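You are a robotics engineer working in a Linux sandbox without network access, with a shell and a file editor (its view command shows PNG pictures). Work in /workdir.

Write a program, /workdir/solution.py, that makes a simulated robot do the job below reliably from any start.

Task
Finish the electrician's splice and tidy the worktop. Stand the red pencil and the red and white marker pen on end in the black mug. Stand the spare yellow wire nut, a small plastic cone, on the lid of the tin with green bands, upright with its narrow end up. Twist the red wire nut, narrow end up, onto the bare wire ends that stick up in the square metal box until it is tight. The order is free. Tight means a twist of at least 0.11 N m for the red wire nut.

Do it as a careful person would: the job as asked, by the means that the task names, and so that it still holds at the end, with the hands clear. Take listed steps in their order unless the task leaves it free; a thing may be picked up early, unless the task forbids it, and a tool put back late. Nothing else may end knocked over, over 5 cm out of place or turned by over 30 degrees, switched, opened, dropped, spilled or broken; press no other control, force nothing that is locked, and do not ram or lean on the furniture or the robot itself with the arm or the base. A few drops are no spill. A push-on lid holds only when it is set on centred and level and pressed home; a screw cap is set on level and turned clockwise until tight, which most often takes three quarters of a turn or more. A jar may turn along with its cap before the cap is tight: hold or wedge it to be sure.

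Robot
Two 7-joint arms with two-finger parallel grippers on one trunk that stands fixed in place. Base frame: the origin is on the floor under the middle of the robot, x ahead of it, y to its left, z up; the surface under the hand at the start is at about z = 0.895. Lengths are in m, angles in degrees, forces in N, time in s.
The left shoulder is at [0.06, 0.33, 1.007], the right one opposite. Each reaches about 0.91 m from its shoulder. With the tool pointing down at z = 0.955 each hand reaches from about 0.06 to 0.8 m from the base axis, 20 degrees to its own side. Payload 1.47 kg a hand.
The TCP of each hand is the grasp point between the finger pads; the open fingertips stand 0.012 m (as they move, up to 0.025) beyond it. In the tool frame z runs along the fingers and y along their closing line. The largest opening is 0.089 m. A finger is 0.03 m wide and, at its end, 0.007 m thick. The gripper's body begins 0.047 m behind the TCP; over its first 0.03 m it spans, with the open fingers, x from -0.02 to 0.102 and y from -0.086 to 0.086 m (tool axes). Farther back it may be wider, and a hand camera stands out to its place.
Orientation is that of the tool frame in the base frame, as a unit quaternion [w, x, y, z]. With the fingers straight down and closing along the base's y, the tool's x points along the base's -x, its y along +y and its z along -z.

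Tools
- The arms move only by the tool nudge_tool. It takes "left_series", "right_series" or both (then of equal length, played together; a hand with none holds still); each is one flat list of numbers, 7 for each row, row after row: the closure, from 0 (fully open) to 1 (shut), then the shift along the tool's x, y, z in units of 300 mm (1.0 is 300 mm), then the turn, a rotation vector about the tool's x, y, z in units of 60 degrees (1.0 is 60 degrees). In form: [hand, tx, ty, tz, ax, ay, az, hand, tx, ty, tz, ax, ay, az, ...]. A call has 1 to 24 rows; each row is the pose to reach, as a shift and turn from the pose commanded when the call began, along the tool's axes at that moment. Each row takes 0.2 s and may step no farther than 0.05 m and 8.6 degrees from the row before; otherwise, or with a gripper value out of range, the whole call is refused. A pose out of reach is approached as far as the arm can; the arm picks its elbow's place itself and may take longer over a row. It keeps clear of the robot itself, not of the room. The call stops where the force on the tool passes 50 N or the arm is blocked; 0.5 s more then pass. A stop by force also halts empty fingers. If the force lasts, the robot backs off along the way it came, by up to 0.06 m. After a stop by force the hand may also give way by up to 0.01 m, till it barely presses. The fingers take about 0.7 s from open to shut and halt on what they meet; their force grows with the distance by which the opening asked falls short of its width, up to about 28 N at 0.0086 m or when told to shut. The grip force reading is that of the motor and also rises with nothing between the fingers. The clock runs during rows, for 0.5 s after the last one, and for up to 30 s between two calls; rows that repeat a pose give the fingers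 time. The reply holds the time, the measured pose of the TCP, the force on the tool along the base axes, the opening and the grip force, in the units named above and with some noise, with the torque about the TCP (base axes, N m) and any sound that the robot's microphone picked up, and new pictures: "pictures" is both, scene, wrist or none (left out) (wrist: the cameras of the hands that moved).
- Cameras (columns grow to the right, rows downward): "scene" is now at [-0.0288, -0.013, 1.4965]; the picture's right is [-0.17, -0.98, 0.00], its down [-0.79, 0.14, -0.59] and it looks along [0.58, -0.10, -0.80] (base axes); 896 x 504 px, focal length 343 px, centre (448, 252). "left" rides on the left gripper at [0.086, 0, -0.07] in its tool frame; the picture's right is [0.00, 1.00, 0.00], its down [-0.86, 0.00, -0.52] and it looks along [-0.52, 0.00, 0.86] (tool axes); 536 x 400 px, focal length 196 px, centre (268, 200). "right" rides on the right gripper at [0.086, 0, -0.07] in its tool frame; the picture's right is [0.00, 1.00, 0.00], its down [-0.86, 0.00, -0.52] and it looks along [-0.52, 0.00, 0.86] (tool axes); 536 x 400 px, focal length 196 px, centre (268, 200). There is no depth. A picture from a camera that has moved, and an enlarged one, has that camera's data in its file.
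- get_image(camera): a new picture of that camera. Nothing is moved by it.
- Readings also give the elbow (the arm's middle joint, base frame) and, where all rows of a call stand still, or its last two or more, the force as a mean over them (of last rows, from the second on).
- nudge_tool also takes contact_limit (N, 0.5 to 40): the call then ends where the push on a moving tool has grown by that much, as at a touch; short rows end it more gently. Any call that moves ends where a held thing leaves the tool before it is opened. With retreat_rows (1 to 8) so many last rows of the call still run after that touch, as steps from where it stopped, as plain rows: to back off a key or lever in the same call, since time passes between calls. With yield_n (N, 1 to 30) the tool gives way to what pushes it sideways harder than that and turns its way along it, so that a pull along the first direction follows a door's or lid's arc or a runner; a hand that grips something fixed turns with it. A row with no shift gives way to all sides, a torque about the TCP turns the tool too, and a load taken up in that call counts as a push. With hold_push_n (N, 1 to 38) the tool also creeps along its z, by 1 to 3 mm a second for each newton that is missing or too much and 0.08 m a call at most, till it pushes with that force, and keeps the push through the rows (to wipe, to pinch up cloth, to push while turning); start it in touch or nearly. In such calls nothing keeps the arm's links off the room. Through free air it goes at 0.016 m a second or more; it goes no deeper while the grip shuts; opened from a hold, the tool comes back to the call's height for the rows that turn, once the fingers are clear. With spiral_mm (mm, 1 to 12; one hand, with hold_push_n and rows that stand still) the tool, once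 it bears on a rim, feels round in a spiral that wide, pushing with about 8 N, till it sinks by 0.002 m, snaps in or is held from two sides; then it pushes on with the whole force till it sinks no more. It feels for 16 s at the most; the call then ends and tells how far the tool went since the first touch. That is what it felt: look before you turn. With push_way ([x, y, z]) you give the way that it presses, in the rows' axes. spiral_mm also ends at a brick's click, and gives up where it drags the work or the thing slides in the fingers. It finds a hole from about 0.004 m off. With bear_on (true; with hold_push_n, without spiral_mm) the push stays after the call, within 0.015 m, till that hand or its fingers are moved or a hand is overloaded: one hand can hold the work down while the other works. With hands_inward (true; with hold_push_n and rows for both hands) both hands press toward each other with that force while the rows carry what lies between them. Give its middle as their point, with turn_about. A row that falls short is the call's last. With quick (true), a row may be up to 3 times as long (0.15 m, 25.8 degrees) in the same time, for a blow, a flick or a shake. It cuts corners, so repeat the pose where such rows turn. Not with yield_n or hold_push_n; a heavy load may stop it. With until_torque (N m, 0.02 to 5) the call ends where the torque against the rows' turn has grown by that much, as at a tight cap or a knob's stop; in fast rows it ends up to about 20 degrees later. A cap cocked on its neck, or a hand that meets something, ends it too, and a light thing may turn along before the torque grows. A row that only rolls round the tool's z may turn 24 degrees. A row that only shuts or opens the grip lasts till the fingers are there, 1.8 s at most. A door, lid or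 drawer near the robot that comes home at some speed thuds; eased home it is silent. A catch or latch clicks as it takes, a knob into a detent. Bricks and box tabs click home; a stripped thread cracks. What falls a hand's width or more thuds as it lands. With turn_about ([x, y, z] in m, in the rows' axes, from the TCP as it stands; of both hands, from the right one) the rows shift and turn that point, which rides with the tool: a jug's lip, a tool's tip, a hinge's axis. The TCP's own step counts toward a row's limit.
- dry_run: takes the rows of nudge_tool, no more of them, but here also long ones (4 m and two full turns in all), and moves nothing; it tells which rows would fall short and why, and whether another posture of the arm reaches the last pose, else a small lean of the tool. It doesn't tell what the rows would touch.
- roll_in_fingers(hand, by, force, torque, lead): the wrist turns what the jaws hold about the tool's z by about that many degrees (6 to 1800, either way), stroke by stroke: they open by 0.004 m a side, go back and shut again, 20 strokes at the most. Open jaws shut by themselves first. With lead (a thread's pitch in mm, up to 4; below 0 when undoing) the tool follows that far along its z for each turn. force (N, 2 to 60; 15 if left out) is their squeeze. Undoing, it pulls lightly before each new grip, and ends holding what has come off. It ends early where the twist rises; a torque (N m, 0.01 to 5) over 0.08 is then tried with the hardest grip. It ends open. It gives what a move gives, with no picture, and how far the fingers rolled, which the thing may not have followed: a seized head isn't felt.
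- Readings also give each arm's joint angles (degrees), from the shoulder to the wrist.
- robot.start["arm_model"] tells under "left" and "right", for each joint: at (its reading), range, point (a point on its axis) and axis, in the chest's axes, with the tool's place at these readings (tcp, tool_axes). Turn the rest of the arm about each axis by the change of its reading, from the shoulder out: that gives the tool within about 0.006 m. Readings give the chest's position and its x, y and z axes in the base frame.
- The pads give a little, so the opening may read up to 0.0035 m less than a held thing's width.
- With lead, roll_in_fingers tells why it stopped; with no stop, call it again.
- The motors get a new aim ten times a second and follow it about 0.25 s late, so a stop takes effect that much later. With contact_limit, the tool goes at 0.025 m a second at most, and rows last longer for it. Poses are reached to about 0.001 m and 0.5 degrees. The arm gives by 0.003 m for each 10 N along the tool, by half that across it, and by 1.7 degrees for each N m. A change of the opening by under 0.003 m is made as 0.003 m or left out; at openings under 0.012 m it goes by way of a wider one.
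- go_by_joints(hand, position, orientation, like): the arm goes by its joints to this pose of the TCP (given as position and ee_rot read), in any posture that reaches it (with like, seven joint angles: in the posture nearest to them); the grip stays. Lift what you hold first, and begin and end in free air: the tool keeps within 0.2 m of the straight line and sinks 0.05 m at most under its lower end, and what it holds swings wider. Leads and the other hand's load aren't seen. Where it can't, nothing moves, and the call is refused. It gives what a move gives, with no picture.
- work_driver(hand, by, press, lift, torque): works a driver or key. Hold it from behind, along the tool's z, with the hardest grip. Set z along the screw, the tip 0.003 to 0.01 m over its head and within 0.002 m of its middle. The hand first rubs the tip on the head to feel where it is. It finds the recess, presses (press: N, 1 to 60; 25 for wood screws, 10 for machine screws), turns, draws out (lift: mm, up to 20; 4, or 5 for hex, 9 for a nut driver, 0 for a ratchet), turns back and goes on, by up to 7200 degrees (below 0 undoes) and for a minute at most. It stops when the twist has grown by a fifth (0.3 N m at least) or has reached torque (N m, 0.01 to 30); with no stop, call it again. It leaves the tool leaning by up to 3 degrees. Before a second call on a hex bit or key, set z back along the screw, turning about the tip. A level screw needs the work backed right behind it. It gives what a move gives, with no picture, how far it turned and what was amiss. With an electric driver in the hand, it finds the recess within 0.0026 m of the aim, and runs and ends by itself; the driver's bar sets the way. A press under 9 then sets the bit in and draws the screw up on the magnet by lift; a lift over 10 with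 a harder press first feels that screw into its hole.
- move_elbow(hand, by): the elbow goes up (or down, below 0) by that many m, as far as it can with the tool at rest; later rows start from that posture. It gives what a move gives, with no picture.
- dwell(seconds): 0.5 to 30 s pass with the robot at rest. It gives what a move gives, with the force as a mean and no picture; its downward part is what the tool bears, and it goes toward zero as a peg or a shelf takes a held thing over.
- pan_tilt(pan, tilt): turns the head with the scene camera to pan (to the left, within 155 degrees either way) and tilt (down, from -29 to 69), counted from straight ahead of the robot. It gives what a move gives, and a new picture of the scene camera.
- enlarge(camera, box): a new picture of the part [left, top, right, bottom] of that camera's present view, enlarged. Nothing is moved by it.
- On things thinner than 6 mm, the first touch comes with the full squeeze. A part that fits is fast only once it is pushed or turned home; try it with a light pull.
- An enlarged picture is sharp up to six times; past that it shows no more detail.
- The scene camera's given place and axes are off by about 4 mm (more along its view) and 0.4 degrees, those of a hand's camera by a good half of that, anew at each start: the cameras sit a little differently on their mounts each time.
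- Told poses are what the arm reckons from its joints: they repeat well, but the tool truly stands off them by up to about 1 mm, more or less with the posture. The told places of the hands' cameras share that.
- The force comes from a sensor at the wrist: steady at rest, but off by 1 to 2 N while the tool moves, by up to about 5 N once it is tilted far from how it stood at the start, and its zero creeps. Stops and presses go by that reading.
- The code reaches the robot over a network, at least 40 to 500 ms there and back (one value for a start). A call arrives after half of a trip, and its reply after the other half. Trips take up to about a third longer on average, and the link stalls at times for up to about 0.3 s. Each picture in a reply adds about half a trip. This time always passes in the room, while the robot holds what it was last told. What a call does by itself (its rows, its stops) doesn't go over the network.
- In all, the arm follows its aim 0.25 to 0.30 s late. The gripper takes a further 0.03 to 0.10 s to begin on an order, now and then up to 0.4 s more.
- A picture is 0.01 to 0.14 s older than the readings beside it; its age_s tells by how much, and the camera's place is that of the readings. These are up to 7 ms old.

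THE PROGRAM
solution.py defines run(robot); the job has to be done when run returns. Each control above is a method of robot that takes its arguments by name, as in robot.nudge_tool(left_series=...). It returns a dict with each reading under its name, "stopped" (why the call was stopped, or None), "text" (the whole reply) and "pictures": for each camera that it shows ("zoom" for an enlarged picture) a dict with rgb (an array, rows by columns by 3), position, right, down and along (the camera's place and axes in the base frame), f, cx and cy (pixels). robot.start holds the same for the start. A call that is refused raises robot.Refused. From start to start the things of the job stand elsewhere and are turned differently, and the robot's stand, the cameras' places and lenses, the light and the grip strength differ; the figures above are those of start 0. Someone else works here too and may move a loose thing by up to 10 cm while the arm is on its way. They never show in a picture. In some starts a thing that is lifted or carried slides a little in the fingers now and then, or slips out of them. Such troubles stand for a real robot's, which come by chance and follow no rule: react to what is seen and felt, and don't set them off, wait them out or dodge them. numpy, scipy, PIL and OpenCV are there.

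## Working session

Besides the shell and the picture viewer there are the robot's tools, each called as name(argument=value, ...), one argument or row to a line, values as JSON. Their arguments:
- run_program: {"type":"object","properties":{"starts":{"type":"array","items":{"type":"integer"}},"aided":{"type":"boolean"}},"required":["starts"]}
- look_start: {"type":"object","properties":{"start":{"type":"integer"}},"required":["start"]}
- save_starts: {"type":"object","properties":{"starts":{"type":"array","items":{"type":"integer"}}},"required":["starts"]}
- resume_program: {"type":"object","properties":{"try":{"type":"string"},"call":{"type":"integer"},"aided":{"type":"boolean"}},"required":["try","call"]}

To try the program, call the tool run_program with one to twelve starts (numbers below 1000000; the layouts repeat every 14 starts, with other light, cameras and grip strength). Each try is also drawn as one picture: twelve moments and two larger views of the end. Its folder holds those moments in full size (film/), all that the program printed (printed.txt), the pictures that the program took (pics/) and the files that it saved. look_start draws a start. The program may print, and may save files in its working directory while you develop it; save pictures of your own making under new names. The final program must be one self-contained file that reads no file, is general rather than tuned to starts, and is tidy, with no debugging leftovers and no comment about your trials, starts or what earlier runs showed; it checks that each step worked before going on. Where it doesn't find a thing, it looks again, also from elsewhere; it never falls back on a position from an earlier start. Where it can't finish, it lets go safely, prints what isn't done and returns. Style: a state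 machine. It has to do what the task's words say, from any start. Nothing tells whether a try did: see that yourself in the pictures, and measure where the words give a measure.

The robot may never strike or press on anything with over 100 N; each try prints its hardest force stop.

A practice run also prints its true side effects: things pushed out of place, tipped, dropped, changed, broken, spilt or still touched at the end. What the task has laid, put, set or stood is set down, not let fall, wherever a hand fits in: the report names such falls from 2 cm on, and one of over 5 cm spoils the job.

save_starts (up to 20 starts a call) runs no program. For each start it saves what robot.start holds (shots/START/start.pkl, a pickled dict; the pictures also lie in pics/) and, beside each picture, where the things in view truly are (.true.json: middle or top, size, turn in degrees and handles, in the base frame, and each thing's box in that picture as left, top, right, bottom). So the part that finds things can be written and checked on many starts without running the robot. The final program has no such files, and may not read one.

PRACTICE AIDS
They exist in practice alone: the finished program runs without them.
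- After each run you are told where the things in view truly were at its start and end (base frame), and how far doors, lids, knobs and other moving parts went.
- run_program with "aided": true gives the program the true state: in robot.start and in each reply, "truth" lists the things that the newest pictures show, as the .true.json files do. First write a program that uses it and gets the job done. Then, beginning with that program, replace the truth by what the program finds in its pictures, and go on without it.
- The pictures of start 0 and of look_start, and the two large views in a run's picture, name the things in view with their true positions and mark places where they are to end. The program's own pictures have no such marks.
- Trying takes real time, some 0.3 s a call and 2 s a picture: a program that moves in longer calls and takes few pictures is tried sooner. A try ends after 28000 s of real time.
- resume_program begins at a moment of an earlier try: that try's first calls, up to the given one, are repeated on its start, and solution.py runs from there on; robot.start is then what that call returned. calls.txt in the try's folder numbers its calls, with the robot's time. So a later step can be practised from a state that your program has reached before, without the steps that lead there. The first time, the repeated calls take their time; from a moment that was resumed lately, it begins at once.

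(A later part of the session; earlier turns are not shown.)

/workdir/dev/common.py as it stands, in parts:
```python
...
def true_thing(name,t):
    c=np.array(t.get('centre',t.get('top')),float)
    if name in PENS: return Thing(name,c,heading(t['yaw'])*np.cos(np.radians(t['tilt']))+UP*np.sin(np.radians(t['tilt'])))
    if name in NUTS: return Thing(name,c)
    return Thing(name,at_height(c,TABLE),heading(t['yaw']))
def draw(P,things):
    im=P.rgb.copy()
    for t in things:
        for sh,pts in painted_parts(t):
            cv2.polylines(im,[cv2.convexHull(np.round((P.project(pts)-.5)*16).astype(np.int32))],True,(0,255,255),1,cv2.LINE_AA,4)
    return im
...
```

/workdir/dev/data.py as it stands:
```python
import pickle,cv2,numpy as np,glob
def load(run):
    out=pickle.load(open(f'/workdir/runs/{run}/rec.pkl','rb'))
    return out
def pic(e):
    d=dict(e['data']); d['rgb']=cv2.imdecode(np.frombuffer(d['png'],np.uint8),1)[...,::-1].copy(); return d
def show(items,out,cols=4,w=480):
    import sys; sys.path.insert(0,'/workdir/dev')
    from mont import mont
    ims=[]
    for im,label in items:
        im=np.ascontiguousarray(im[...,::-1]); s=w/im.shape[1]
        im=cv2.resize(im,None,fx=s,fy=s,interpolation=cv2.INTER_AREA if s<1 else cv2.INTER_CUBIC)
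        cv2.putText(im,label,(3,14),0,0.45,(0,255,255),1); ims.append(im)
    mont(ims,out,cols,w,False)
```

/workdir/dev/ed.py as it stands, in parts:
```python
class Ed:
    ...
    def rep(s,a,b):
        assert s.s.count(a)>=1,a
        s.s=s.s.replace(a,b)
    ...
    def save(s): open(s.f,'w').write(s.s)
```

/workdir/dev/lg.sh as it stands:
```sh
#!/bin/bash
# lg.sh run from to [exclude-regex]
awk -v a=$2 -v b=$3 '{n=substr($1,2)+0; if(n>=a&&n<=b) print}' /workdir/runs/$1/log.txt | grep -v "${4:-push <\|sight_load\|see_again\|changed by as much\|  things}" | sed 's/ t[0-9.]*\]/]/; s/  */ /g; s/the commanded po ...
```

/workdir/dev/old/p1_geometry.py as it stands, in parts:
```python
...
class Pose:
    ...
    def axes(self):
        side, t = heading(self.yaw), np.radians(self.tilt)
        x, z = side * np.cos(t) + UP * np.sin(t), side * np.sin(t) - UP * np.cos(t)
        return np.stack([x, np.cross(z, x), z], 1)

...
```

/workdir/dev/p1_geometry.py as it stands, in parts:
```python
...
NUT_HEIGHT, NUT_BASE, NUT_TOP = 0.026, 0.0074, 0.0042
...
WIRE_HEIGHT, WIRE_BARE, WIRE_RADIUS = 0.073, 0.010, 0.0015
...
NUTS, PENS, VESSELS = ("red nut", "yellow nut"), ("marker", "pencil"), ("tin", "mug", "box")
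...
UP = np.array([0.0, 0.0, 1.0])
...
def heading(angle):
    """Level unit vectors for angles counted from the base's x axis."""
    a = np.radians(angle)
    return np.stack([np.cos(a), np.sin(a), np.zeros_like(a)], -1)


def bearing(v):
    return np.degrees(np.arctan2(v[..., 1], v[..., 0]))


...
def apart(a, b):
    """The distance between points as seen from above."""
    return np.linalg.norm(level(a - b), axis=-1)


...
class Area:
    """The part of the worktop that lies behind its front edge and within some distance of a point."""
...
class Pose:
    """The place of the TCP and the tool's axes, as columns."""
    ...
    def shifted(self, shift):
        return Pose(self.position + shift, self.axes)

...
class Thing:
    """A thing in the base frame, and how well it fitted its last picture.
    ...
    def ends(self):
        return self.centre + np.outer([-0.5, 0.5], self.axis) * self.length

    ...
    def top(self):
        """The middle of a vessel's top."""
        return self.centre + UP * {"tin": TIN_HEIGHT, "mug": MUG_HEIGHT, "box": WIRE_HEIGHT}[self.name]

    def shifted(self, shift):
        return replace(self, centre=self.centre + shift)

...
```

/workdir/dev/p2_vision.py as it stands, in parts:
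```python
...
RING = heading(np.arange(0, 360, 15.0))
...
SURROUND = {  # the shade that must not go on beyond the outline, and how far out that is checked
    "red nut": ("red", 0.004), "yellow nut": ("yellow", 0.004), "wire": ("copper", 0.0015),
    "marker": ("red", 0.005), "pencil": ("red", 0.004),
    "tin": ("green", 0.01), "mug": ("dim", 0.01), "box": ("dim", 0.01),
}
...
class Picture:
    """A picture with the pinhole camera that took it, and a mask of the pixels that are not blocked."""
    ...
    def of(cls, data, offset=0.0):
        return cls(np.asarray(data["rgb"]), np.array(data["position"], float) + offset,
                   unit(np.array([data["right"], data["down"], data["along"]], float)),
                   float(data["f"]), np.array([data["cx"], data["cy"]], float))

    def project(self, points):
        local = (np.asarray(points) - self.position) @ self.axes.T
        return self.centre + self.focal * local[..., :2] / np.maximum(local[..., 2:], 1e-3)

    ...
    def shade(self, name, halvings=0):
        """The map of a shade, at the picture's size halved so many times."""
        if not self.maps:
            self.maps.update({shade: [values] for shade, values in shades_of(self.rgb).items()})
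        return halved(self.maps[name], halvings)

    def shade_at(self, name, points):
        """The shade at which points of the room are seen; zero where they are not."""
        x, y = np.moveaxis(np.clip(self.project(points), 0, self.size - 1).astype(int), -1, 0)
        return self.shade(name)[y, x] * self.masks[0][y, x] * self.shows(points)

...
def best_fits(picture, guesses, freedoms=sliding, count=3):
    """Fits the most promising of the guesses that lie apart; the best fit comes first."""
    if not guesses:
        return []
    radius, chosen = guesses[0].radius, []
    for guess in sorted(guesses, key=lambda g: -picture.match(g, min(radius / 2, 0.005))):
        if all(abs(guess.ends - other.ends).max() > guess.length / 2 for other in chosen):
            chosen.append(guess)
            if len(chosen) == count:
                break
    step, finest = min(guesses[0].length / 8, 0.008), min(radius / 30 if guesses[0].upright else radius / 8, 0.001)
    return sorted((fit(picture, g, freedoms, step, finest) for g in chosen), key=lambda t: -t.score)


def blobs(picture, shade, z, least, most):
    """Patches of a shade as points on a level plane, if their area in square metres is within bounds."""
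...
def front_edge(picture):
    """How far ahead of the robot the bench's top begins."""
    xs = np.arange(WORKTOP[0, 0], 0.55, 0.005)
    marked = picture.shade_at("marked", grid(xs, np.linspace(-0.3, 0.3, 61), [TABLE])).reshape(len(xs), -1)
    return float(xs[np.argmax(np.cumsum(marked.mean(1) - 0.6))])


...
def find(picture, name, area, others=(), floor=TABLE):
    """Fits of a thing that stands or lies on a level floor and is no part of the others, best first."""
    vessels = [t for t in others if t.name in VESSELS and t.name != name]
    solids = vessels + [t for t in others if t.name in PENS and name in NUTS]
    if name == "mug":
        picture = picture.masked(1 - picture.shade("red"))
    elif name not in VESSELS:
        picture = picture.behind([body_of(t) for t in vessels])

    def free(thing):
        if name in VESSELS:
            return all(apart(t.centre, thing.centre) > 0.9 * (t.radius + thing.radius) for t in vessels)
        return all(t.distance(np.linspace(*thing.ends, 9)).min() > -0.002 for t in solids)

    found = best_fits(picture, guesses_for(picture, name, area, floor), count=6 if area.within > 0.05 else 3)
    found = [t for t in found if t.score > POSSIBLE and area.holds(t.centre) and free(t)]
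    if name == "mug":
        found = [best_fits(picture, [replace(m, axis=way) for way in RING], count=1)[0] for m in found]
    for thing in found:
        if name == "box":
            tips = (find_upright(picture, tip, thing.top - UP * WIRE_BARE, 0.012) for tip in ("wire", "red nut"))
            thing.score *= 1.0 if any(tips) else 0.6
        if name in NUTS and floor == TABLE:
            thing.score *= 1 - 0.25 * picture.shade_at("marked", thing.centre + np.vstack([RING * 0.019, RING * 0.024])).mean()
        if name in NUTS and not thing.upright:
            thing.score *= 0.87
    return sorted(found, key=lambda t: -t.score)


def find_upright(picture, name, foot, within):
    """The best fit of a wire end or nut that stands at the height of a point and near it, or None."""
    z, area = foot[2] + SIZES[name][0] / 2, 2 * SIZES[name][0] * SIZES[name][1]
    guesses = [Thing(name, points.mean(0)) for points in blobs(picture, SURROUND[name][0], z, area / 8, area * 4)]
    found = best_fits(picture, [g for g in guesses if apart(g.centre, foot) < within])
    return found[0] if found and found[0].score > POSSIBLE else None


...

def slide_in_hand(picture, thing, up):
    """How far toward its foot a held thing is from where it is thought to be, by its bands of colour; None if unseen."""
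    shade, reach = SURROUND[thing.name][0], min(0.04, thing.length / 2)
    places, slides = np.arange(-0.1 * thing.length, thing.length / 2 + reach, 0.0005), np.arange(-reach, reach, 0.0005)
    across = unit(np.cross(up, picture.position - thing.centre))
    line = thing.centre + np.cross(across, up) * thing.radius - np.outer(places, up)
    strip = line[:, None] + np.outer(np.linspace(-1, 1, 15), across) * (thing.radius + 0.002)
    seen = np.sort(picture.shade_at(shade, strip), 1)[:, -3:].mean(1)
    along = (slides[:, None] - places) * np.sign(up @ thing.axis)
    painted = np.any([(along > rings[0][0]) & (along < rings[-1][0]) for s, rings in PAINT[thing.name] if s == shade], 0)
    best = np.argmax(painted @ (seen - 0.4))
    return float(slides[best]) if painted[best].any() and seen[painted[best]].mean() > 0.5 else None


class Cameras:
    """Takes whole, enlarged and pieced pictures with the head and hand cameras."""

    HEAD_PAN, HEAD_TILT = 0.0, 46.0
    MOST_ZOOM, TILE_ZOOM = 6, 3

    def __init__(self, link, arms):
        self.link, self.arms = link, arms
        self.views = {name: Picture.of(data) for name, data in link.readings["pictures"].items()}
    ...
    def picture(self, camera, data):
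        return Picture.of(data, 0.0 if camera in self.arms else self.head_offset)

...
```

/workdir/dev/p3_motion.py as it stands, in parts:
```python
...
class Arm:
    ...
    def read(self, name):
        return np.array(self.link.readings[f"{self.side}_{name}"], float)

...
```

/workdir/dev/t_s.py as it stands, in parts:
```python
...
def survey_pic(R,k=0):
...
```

```bash
cd /workdir; W=200 dev/lg.sh 012_start8 28 80 'push <'
```

```text
[30] STATE grip red nut left q [23 17 1 95 0 68 10]
[33] TRUTH in hand red nut [-0.6 -0.3 0.5] tilt 0 thought 90 w 0.016
[33] sight_load 0.0035
[34] STATE carry red nut left q [23 17 2 94 0 68 9]
[35] TRUTH in hand red nut [-0.5 -0.7 0. ] tilt 0 thought 90 w 0.016
[35] sight_load 0.0015
[35] STATE seat red nut left q [23 17 2 94 0 68 9]
[38] TRUTH in hand red nut [-0.6 -0.3 2.7] tilt 15 thought 75 w 0.016
[39] TRUTH in hand red nut [-0.6 -0.3 2.7] tilt 15 thought 75 w 0.016
[39] look_down <box [0.673 0.136 0.895] ax [1. 0.02 0. ] s0.90 err [1. 1.]>
[41] TRUTH in hand red nut [-0.8 -0.5 3.1] tilt 0 thought 90 w 0.016
[41] fit <wire [0.674 0.133 0.963] ax [0. 0. 1.] s0.86 err [ 1.9 -2.5]>
[41] see_again <wire [0.674 0.133 0.963] ax [0. 0. 1.] s0.86 err [ 1.9 -2.5]>
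[45] TRUTH in hand red nut [-1.3 0.4 1.9] tilt 0 thought 90 w 0.0155
[45] fit <wire [0.671 0.137 0.963] ax [0. 0. 1.] s0.87 err [-0.9 1.8]>
[45] see_again <wire [0.671 0.137 0.963] ax [0. 0. 1.] s0.87 err [-0.9 1.8]>
[45] sight_twice <wire [0.672 0.135 0.963] ax [0. 0. 1.] s0.00 err [ 0.5 -0.3]>
[47] TRUTH in hand red nut [-0.8 -0.2 1.5] tilt 0 thought 90 w 0.0155
[47] sight_load 0.0015
[48] TRUTH in hand red nut [-0.8 -0.2 3.5] tilt 0 thought 90 w 0.0155
[48] fit <wire [0.671 0.137 0.963] ax [0. 0. 1.] s0.86 err [-0.6 1.8]>
[48] see_again <wire [0.671 0.137 0.963] ax [0. 0. 1.] s0.86 err [-0.6 1.8]>
[51] stopped nudge_tool stopped in row 7 (left hand): the force on the tool changed by as much as was asked; 
[51] feel True foot [0.6723 0.1346 0.9673] <pose [0.672 0.135 0.993] yaw 62 tilt 0>
[51] TROUBLE it did not slip over the wire ends
[51] STATE recover red nut left q [15 36 4 62 -2 82 81]
[52] STATE survey red nut left q [16 39 4 51 -2 90 81]
[55] TRUTH in hand red nut [-1. 0. 8.9] tilt 0 thought 90 w 0.0151
[56] TRUTH in hand red nut [-0.1 -0.3 8.9] tilt 0 thought 90 w 0.0151
[57] TRUTH in hand red nut [-0.1 -0.3 8.9] tilt 0 thought 90 w 0.0151
[58] TRUTH in hand red nut [-0.1 -0.3 8.9] tilt 0 thought 90 w 0.0151
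[59] TRUTH in hand red nut [-0.1 -0.3 8.9] tilt 0 thought 90 w 0.0151
[60] TRUTH in hand red nut [-0.1 -0.3 8.9] tilt 0 thought 90 w 0.0151
[60] things <tin [ 0.516 -0.265 0.895] ax [1. 0. 0.] s0.96 err [5. 0.]> <mug [0.544 0.333 0.895] ax [0.1 1. 0. ] s0.87 err [ 2.7 -0.1]> <box [0.672 0.135 0.895] ax [1. 0.02 0. ] s0.90 err [2.5 3.7]> <
[60] STATE carry red nut left q [-44 -21 1 96 0 106 -63]
[61] TRUTH in hand red nut [-0.1 -0.3 8.9] tilt 0 thought 90 w 0.0151
[61] sight_load 0.0095
[61] STATE seat red nut left q [-44 -21 1 96 0 106 -63]
[64] TRUTH in hand red nut [-0.2 -1.4 3.3] tilt 14 thought 75 w 0.0151
[65] TRUTH in hand red nut [-0.2 -1.4 3.3] tilt 15 thought 75 w 0.0151
[65] look_down <box [0.672 0.133 0.895] ax [1. 0.05 0. ] s0.90 err [1.8 1.5]>
[67] TRUTH in hand red nut [-1. -0.4 6.7] tilt 0 thought 90 w 0.0151
[67] fit <wire [0.672 0.129 0.963] ax [0. 0. 1.] s0.87 err [ 2. -2.]>
[67] see_again <wire [0.672 0.129 0.963] ax [0. 0. 1.] s0.87 err [ 2. -2.]>
[71] TRUTH in hand red nut [0. 0.5 6.4] tilt 0 thought 90 w 0.0151
[71] fit <wire [0.669 0.133 0.963] ax [0. 0. 1.] s0.86 err [-1. 2.2]>
[71] see_again <wire [0.669 0.133 0.963] ax [0. 0. 1.] s0.86 err [-1. 2.2]>
[71] sight_twice <wire [0.671 0.131 0.963] ax [0. 0. 1.] s0.00 err [0.5 0.1]>
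[73] TRUTH in hand red nut [-0.1 -0.2 6.8] tilt 1 thought 90 w 0.0151
[73] sight_load 0.0095
[74] TRUTH in hand red nut [-0.1 -0.2 0.8] tilt 1 thought 90 w 0.0151
[74] fit <wire [0.67 0.134 0.963] ax [0. 0. 1.] s0.86 err [-0.4 2.8]>
[74] see_again <wire [0.67 0.134 0.963] ax [0. 0. 1.] s0.86 err [-0.4 2.8]>
[79] stopped nudge_tool stopped in row 8 (left hand): the force on the tool changed by as much as was asked; 
[79] feel True foot [0.6707 0.1312 0.9636] <pose [0.671 0.131 1.001] yaw 62 tilt 0>
[79] STATE twist red nut left q [16 37 4 60 -3 84 81]
```

View /workdir/v/v.png

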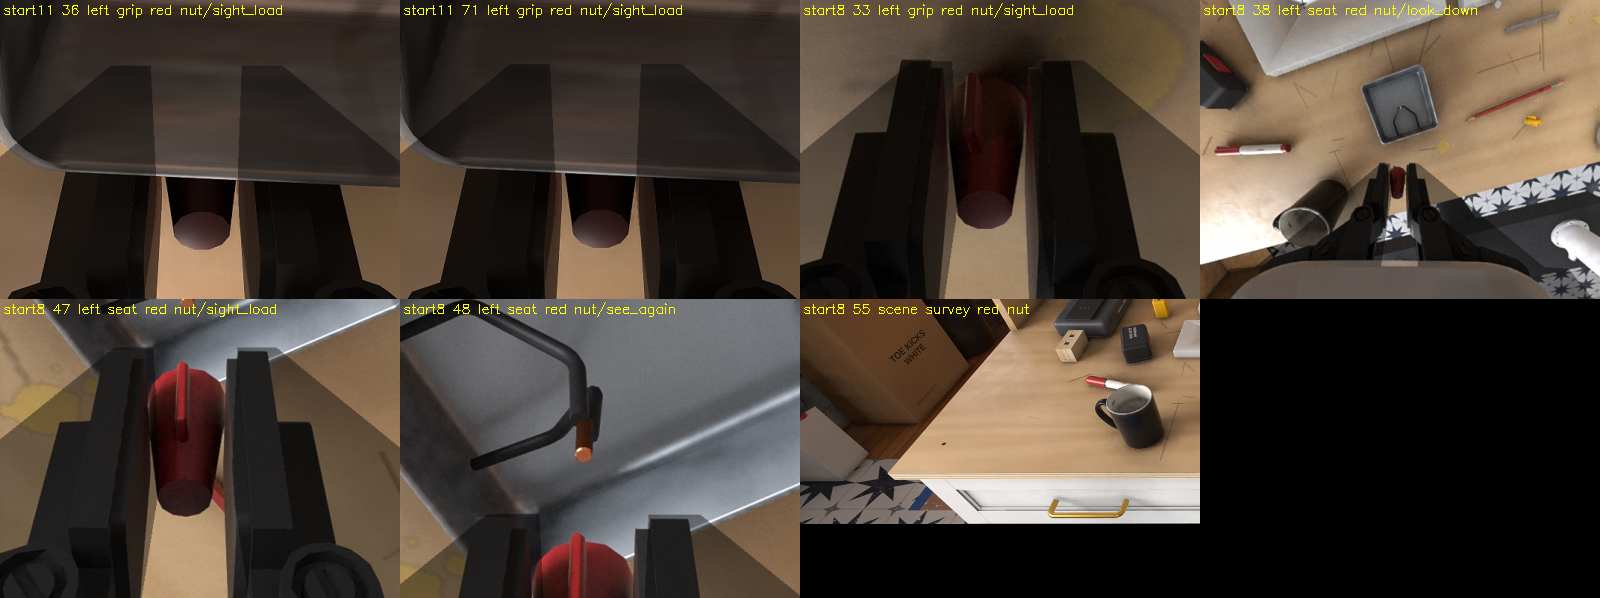

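```bash
cd /workdir; for r in runs/012_start*; do echo -n "$(basename $r): "; awk '/STATE seat/{f=1} /STATE check red/{f=0} f' $r/log.txt | grep "feel True\|push <" | sed 's/.*feel True foot \[\(.*\)\] <pose \[[^ ]* *[^ ]* *\([0-9.]*\).*/touch \2 |/; s/.*yaw \([-0-9]*\) tilt.* z \([0-9.]*\) tz \(.*\)/\2 \3;/' | tr '\n' ' '; echo; done; grep -n "" runs/012_start13/calls.txt | sed -n 48,62p | cut -c1-200
```

```text
012_start10: touch 0.993 | 0.9909 -0.01; 0.9889 0.02; 0.9866 0.01; 0.9868 -0.12; 0.9865 0.09; 0.9864 0.18; 0.9864 0.12; 0.9862 0.24; 
012_start11: touch 0.992 | 0.9907 0.01; 0.9881 0.0; 0.9866 -0.01; 0.9868 -0.13; 0.9867 0.15; 0.9864 0.11; 0.9862 0.12; 0.986 0.16; 0.9859 0.32; 
012_start12: touch 0.992 | 0.9903 0.01; 0.9886 0.02; 0.987 -0.02; 0.9866 -0.14; 0.9868 0.19; 0.9868 0.17; 0.9866 0.26; 
012_start13: touch 0.992 | 0.9904 0.02; 0.9883 0.02; 0.9864 0.02; 0.9854 -0.11; 0.9853 0.08; 0.9852 0.2; 0.9851 0.16; 0.9853 0.22; 
012_start18: touch 0.994 | 0.9921 0.02; 0.9907 0.03; 0.9886 0.02; 0.9882 -0.09; 0.9882 0.15; 0.9881 0.17; 0.988 0.2; 
012_start6: touch 0.992 | 0.9895 0.01; 0.987 0.01; 0.9848 0.01; 0.9844 -0.09; 0.9841 0.25; 0.984 0.23; 
012_start7: touch 0.991 | 0.9893 0.01; 0.9877 0.0; 0.9866 0.01; 0.9862 -0.13; 0.986 0.15; 0.9857 0.11; 0.9855 0.11; 0.9853 0.16; 0.9851 0.28; 0.9851 0.24; 
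012_start8: touch 0.993 | touch 1.001 | 0.9991 0.02; 0.9974 0.01; 0.996 0.02; 0.9954 -0.13; 0.9953 0.12; 0.9952 0.2; 0.9951 0.2; 
012_start9: touch 0.992 | 0.992 0.02; 0.9902 0.02; 0.9888 0.02; 0.9869 0.02; 0.9867 -0.1; 0.9867 0.25; 0.9866 0.24; 
48:48 62.2 s go_by_joints
49:49 63.3 s go_by_joints
50:50 63.4 s enlarge
51:51 63.7 s enlarge
52:52 63.9 s enlarge
53:53 66.1 s nudge_tool
54:54 67.1 s nudge_tool
55:55 68.1 s nudge_tool
56:56 69.2 s nudge_tool
57:57 71.8 s nudge_tool
58:58 75.8 s nudge_tool
59:59 77.5 s nudge_tool
60:60 80.9 s nudge_tool
61:61 84.4 s nudge_tool
62:62 85.4 s nudge_tool
```

```bash
cd /workdir; W=330 dev/lg.sh 012_start6 8 34 'push <'; echo; W=220 dev/lg.sh 012_start6 200 210 'push <\|TRUTH'; echo; W=330 dev/lg.sh 012_start12 8 30; cat dev/t_s.py dev/common.py
```

```text
[17] look_down None
[25] look_down None
[29] look_down <box [0.651 0.189 0.895] ax [1. 0. 0.] s0.92 err [ 1. -1.]>
[29] things <tin [ 0.526 -0.295 0.895] ax [1. 0. 0.] s0.95 err [ 1. 10.]> <mug [0.461 0.302 0.895] ax [ 0.97 -0.26 0. ] s0.88 err [1.5 7.4]> <marker [0.644 0.071 0.904] ax [-0.88 -0.47 0. ] s0.89 err [ 1.2 -2.2]> <pencil [ 0.61 -0.182 0.899] ax [-1. 0.03 0. ] s0.64 err [ 6.8 -0.6]> <red nut [0.521 0.149 0.908] ax [0. 0. 1.] s0.7
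[29] STATE locate red nut right q [41 22 2 81 -1 50 1]
[32] look_down <box [0.651 0.189 0.895] ax [0.01 1. 0. ] s0.91 err [ 1.4 -1.2]>
[32] look_at_place None

[204] sight_load -0.0040
[205] find left (<mug [0.461 0.296 0.895] ax [ 0.55 -0.84 0. ] s0.55 err [1.6 1. ]>, <mug [0.461 0.296 0.895] ax [ 0.57 -0.82 0. ] s0.55 err [2.3 0.6]>)
[205] confirm_place None
[207] stopped nudge_tool stopped in row 13 (left hand): the force on the tool changed by as much as was asked;
[207] feel True foot [0.4659 0.2888 0.9038] <pose [0.464 0.291 1.029] yaw -50 tilt -35>
[208] find left (<mug [0.493 0.307 0.895] ax [ 0. -1. 0.] s0.55 err [34.2 11.7]>, <mug [0.492 0.306 0.895] ax [ 0.02 -1. 0. ] s0.55 err [33.1 11.4]>)
[208] TROUBLE the mug has been moved
[208] STATE recover marker left q [ 17 10 0 96 -19 104 -32]
[209] STATE survey marker left q [ 17 8 0 80 -21 120 -39]

[15] look_down None
[23] look_down None
[27] look_down <box [0.617 0.149 0.895] ax [-0.27 0.96 0. ] s0.93 err [-3.6 -2. ]>
[27] STATE locate red nut right q [38 31 3 60 -2 74 1]
[30] look_down <box [0.618 0.149 0.895] ax [0.96 0.27 0. ] s0.92 err [-2.8 -2.2]>
[30] look_at_place None
from common import *
def survey_pic(R,k=0):
    # rebuild the k-th pieced picture
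    groups=[];last=None
    for e in R:
        if e['tag'].startswith('survey') and e['cam']=='zoom':
            if last is None or e['n']!=last+1: groups.append([])
            groups[-1].append(e); last=e['n']
    g=groups[k]
    view=Picture.of(pic([e for e in R if e['cam']=='scene'][1]))
    Ps=[Picture.of(pic(e)) for e in g]
    cs=[np.round(view.centre-P.centre*view.focal/P.focal).astype(int) for P in Ps]
    size=view.size//3; low=np.min(cs,0); high=np.max(cs,0)+size
    canvas=np.zeros((*((high-low)*3)[::-1],3),np.uint8)
    for P,c in zip(Ps,cs):
        (x,y),(w,h)=(c-low)*3,size*3
        canvas[y:y+h,x:x+w]=cv2.resize(P.rgb,(int(w),int(h)),interpolation=cv2.INTER_AREA)
    return Picture(canvas,P.position,P.axes,view.focal*3,(view.centre-low)*3),g[0],len(groups)
if __name__=='__main__':
    R=load(sys.argv[1]); P,e,n=survey_pic(R,int(sys.argv[2]))
    T=true_thing('tin',e['truth']['tin']); print(P.size,P.match(T,0.002),best_fits(P,[T]))
    print([(t.centre.round(3),t.score) for t in find(P,'tin')])
    im=draw(P,[T])
    sh=np.dstack([P.shade('plain'),P.shade('green'),P.shade('pale')])*255
    cv2.imwrite('/workdir/v/s.png',np.vstack([im,sh.astype(np.uint8)])[...,::-1])
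import sys,time; sys.path.insert(0,'/workdir/dev')
from data import *
import copy
for f in ('p1_geometry','p2_vision'): exec(open(f'/workdir/dev/{f}.py').read())
np.set_printoptions(precision=1,suppress=True,linewidth=200)
def true_thing(name,t):
    c=np.array(t.get('centre',t.get('top')),float)
    if name in PENS: return Thing(name,c,heading(t['yaw'])*np.cos(np.radians(t['tilt']))+UP*np.sin(np.radians(t['tilt'])))
    if name in NUTS: return Thing(name,c)
    return Thing(name,at_height(c,TABLE),heading(t['yaw']))
def draw(P,things):
    im=P.rgb.copy()
    for t in things:
        for sh,pts in painted_parts(t):
            cv2.polylines(im,[cv2.convexHull(np.round((P.project(pts)-.5)*16).astype(np.int32))],True,(0,255,255),1,cv2.LINE_AA,4)
    return im
RUNS=[1,2,3,6,7,8,9,10,11,12]
def picture(e,mask=True):
    P=Picture.of(pic(e)); r=e['read']
    if mask and e['src'] in('left','right') and e['cam']!='scene':
        side=e['src']; pose=Pose(np.array(r[side+'_position']),Rotation.from_quat(np.roll(r[side+'_ee_rot'],-1)).as_matrix())
        if np.linalg.norm(P.position-pose.position)<0.15: P=P.behind([pose.to_base(p) for p in hand_screens(round(r[side+'_width'],3))])
    return P
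```

```bash
cd /workdir/dev; cat > t_box.py <<'E'
from common import *
from t_s import survey_pic
items=[]
for run in sys.argv[1:]:
    R=load(run); P,e,n=survey_pic(R,0); T={n:true_thing(n,[e for e in R if n in e['truth']][0]['truth'][n]) for n in VESSELS}
    FR=front_edge(P); F=find(P,'box',Area(FR),[T['tin'],T['mug']]); b=best_fits(P,[T['box']])[0]
    tips=find_upright(P,'wire',b.top-UP*WIRE_BARE,0.012)
    print(run,'truefit %.2f'%b.score,'wire',tips and round(tips.score,2),[(round(f.score,2),int(apart(f.centre,T['box'].centre)*1000)) for f in F])
    x,y=P.project(T['box'].centre+UP*.03).astype(int); im=draw(P,[b])
    sh=(np.dstack([P.shade('dim'),P.shade('copper'),P.shade('pale')])*255).astype(np.uint8)
    items.append((np.hstack([a[y-90:y+90,x-90:x+90] for a in (P.rgb,sh)]),run))
show(items,'/workdir/v/v.png',cols=4,w=400)
E
python3 t_box.py 012_start{6,7,8,9,10,11,12,13,18} 011_start{0,1,2}; cd ..; W=150 dev/lg.sh 012_start8 196 212 'push <\|fit <\|find'; W=150 dev/lg.sh 012_start12 200 212 'push <\|fit <\|find'
```

```text
012_start6 truefit 0.66 wire None [(0.51, 538), (0.5, 540), (0.4, 8), (0.39, 9), (0.37, 191), (0.37, 192)]
012_start7 truefit 0.81 wire 0.56 [(0.82, 6), (0.81, 6), (0.46, 532), (0.45, 530), (0.36, 319), (0.36, 319)]
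012_start8 truefit 0.81 wire 0.43 [(0.81, 9), (0.81, 9), (0.5, 465), (0.5, 465), (0.34, 196), (0.34, 196)]
012_start9 truefit 0.67 wire 0.7 [(0.67, 4), (0.61, 12), (0.44, 530), (0.44, 530), (0.37, 233), (0.36, 227)]
012_start10 truefit 0.63 wire 0.53 [(0.63, 1), (0.6, 7), (0.47, 458), (0.47, 456), (0.47, 457), (0.28, 179)]
012_start11 truefit 0.86 wire 0.51 [(0.86, 9), (0.86, 9), (0.42, 555), (0.42, 557), (0.34, 244), (0.34, 243)]
012_start12 truefit 0.78 wire None [(0.47, 583), (0.47, 5), (0.4, 586), (0.34, 238), (0.34, 238), (0.31, 212)]
012_start13 truefit 0.69 wire 0.38 [(0.69, 9), (0.69, 9), (0.49, 413), (0.47, 414), (0.47, 414), (0.34, 188)]
012_start18 truefit 0.80 wire 0.61 [(0.8, 8), (0.8, 9), (0.42, 442), (0.42, 441), (0.36, 311), (0.36, 311)]
011_start0 truefit 0.80 wire 0.69 [(0.8, 4), (0.38, 239), (0.38, 240), (0.38, 239), (0.28, 614), (0.28, 335)]
011_start1 truefit 0.78 wire 0.72 [(0.77, 2), (0.77, 2), (0.35, 189), (0.35, 189), (0.35, 189), (0.27, 433)]
011_start2 truefit 0.72 wire 0.67 [(0.72, 14), (0.72, 14), (0.41, 742), (0.34, 170), (0.34, 170), (0.32, 185)]
[196] see_again <marker [0.724 0.504 0.904] ax [0.32 0.95 0. ] s0.75 err [-2.4 0.2]>
[198] STATE grip marker left q [ 4 27 -3 91 -51 58 99]
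[200] stopped nudge_tool stopped in row 5 (left hand): the force on the tool changed by as much as was asked; 
[200] feel True foot None <pose [0.705 0.448 0.923] yaw 71 tilt 45>
[202] TRUTH in hand marker [-0.8 2. 0.6] tilt 0 thought 0 w 0.0168
[202] sight_load -0.0025
[203] STATE carry marker left q [ 4 28 -3 90 -50 58 99]
[204] TRUTH in hand marker [-3.2 0.6 3.4] tilt 4 thought 0 w 0.0168
[204] sight_load -0.0075
[204] STATE put_in_mug marker left q [ 4 28 -3 90 -50 58 99]
[209] TRUTH in hand marker [-1. 1.7 6.4] tilt 86 thought -80 w 0.0168
[209] sight_load -0.0075
[210] TRUTH in hand marker [ 2.5 1.7 10. ] tilt 86 thought -80 w 0.0168
[210] confirm_place None
[212] stopped nudge_tool stopped in row 8 (left hand): the force on the tool changed by as much as was asked; 
[212] feel True foot [0.5447 0.3394 0.913 ] <pose [0.544 0.338 1.03 ] yaw 60 tilt -35>
[200] stopped nudge_tool stopped in row 6 (left hand): the force on the tool changed by as much as was asked; 
[200] feel True foot None <pose [0.508 0.51 0.92 ] yaw -43 tilt 55>
[202] TRUTH in hand marker [0.6 0.8 0.1] tilt 0 thought 0 w 0.0168
[202] sight_load -0.0015
[203] STATE carry marker left q [ -11 2 -33 128 64 67 -123]
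[204] TRUTH in hand marker [ 0.9 1.2 -0.5] tilt 0 thought 0 w 0.0168
[204] sight_load -0.0015
[204] STATE put_in_mug marker left q [ -11 2 -33 128 64 67 -123]
[209] TRUTH in hand marker [-1.7 1.6 1.2] tilt 82 thought -80 w 0.0168
[209] sight_load -0.0050
[210] TRUTH in hand marker [0.3 1.6 4.1] tilt 82 thought -80 w 0.0168
[210] confirm_place None
[212] stopped nudge_tool stopped in row 12 (left hand): the force on the tool changed by as much as was asked;
[212] feel True foot [0.5894 0.2631 0.9061] <pose [0.588 0.268 1.031] yaw -80 tilt -25>
```

View /workdir/v/v.png

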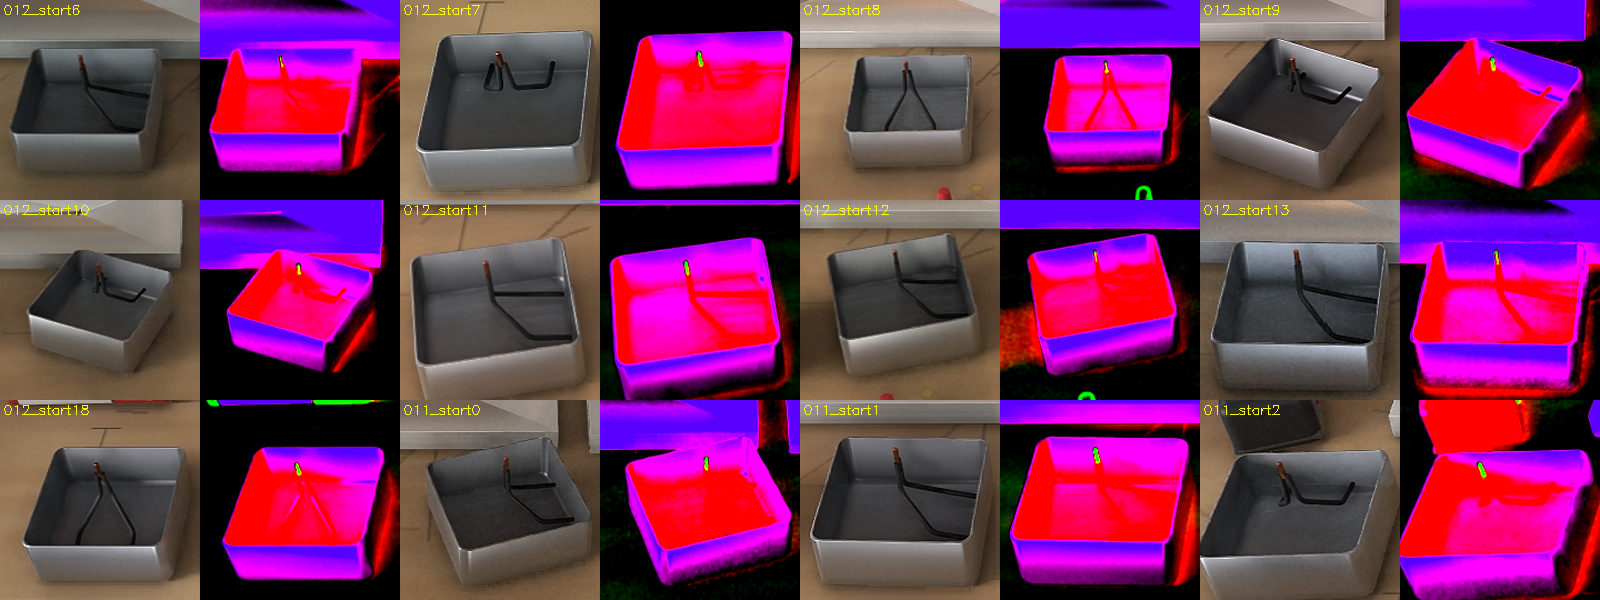

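```bash
cd /workdir/dev; cat ed.py; cat > /tmp/e1.py <<'E'
import sys; sys.path.insert(0,'/workdir/dev')
from ed import Ed
v=Ed('/workdir/dev/p2_vision.py')
v.rep('''        if all(abs(guess.ends - other.ends).max() > guess.length / 2 for other in chosen):
''','''        gaps = [guess.centre - other.centre if guess.name in VESSELS else guess.ends - other.ends for other in chosen]
        if all(abs(gap).max() > guess.length / 2 for gap in gaps):
''')
v.rep('''            tips = (find_upright(picture, tip, thing.top - UP * WIRE_BARE, 0.012) for tip in ("wire", "red nut"))
            thing.score *= 1.0 if any(tips) else 0.6
''','''            tips = (points.mean(0) for shade in ("copper", "red") for points in blobs(picture, shade, thing.top[2], 0, 8e-4))
            thing.score *= 1.0 if any(apart(tip, thing.top) < 0.016 for tip in tips) else 0.6
''')
s=open('/workdir/dev/p2_vision.py').read()
a=v.s.index('def slide_in_hand'); b=v.s.index('class Cameras')
v.s=v.s[:a]+'''def slide_in_hand(picture, nut):
    """How far below its supposed place the foot of an upright held nut is seen; None if it is not seen."""
    depths = np.arange(-0.012, 0.016, 0.00025)
    edge = nut.ends[0] + heading(bearing(picture.position - nut.centre) + np.linspace(-35, 35, 11)) * NUT_BASE
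    seen = np.median(picture.shade_at(SURROUND[nut.name][0], edge - depths[:, None, None] * UP), 1)
    runs = np.cumsum(seen - 0.4)
    return float(depths[runs.argmax()]) if runs.max() > 0 else None


'''+v.s[b:]
v.save()
E
python3 /tmp/e1.py; python3 t_box.py 012_start{6,7,8,9,10,11,12,13,18} 011_start{0,1,2} | cut -c1-150
cat > t_h.py <<'E'
from common import *
def pose_of(e):
    r=e['read']; s=e['src']; return Pose(np.array(r[s+'_position']),Rotation.from_quat(np.roll(r[s+'_ee_rot'],-1)).as_matrix())
for run in sys.argv[1:]:
    R=load(run); cal=np.zeros(3); pair=[]; out=[]
    for e in R:
        if 'red nut' not in e['tag'] or e['src']=='scene': continue
        pose=pose_of(e); P=Picture.of(pic(e),-pose.axes@cal)
        if e['tag'].endswith('sight_twice/see_again'):
            T=true_thing('red nut',e['truth']['red nut']) if e['tag'].startswith('approach') else Thing('wire',true_thing('box',e['truth']['box']).top-UP*.005)
            g=[T.shifted(s) for s in np.vstack([np.zeros(3),RING[::3]*.003,RING[::2]*.006])]
            pair.append(best_fits(P,g,count=1)[0].centre)
            if len(pair)==2: cal=cal+((pair[1]-pair[0])/2)@pose.axes; pair=[]; out.append(f'cal{(cal[:2]*1000).round(1)}')
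        if e['tag'].endswith('sight_load'):
            T=true_thing('red nut',e['truth']['red nut']); T.centre[:2]=pose.position[:2]
            s=slide_in_hand(P,T); out.append(e['tag'][:1]+('None' if s is None else '%.1f'%(s*1000)))
    print(run,*out)
E
python3 t_h.py 012_start{6,7,8,9,10,11,12,13,18} 011_start{0,1,2,3,5,6}
```

```text
class Ed:
    def __init__(s,f): s.f=f; s.s=open(f).read()
    def rep(s,a,b):
        assert s.s.count(a)>=1,a
        s.s=s.s.replace(a,b)
    def between(s,a,b,new):
        i=s.s.index(a); j=s.s.index(b,i); s.s=s.s[:i]+new+s.s[j:]
    def save(s): open(s.f,'w').write(s.s)
012_start6 truefit 0.66 wire None [(0.66, 9), (0.51, 538), (0.37, 192), (0.28, 384), (0.28, 209), (0.28, 386)]
012_start7 truefit 0.81 wire 0.56 [(0.81, 6), (0.46, 532), (0.36, 319), (0.3, 362), (0.28, 340)]
012_start8 truefit 0.81 wire 0.43 [(0.81, 9), (0.5, 465), (0.34, 196), (0.28, 405), (0.28, 235), (0.27, 42)]
012_start9 truefit 0.67 wire 0.7 [(0.67, 4), (0.44, 530), (0.36, 227), (0.28, 352), (0.28, 352), (0.27, 193)]
012_start10 truefit 0.63 wire 0.53 [(0.6, 7), (0.47, 456), (0.28, 352), (0.28, 178), (0.28, 179)]
012_start11 truefit 0.86 wire 0.51 [(0.86, 9), (0.71, 555), (0.34, 243), (0.32, 223), (0.3, 172), (0.29, 183)]
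012_start12 truefit 0.78 wire None [(0.78, 5), (0.47, 583), (0.34, 238), (0.31, 212), (0.28, 217), (0.27, 378)]
012_start13 truefit 0.69 wire 0.38 [(0.69, 9), (0.49, 413), (0.44, 568), (0.34, 188), (0.27, 199), (0.27, 778)]
012_start18 truefit 0.80 wire 0.61 [(0.8, 8), (0.42, 441), (0.36, 311), (0.32, 307), (0.3, 360), (0.27, 354)]
011_start0 truefit 0.80 wire 0.69 [(0.8, 4), (0.38, 240), (0.28, 614), (0.28, 335), (0.27, 171), (0.25, 274)]
011_start1 truefit 0.78 wire 0.72 [(0.77, 2), (0.35, 189), (0.27, 433), (0.27, 185), (0.26, 252), (0.25, 351)]
011_start2 truefit 0.72 wire 0.67 [(0.72, 14), (0.69, 742), (0.34, 170), (0.32, 185), (0.3, 311), (0.28, 420)]
012_start6 cal[ 1.  -0.4] g2.8 c-0.2 cal[ 1.9 -0.7] s-1.2
012_start7 cal[ 1.6 -2.4] g0.3 c-0.7 cal[ 2.3 -2.2] s0.5
012_start8 cal[ 0.9 -2. ] g1.3 c-0.7 cal[ 1.6 -1.9] s-2.0 c-1.7 cal[ 1.6 -2. ] s-0.7
012_start9 cal[2.7 1.1] g1.0 c0.3 cal[3.4 0.6] s2.5
012_start10 cal[-1.9  1.6] g1.0 c0.3 cal[-1.   1.3] s-0.5
012_start11 cal[-2.4  0.6] gNone cal[-2.2  0.6] gNone cal[-2.5  0.7] gNone cal[-2.3  0.7] gNone cal[-2.5  0.7] g-2.0 c-2.2 cal[-2.2  0.3] s-1.2
012_start12 cal[ 2.3 -0.1] g-0.2 c-0.5 cal[ 3.7 -0.1] s-0.5
012_start13 cal[-0.1 -0.3] g0.3 c-0.5 cal[ 0.7 -0.3] s-0.2
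012_start18 cal[-0.7 -2.1] g0.3 c0.5 cal[-0.2 -2.2] s-0.7
011_start0 cal[0.5 0.8] g0.0 c0.3 cal[1.1 0.5] s0.5
011_start1 cal[3.1 0.6] g-1.2 c-1.0 cal[3.6 0.3] s-1.5
011_start2 cal[-0.7  1.9] g-0.2 c-1.2 cal[-0.2  1.7] s-2.2
011_start3 cal[-1.  -0.3] g1.3 c1.3 cal[ 0.2 -0.8] s0.0
011_start5 cal[-2.1 -0.3] g-0.7 c-0.5 cal[-1.7 -0.4] s0.0
011_start6 cal[ 0.6 -0.5] g2.8 c-0.2 cal[ 1.8 -0.5] s-1.2
```

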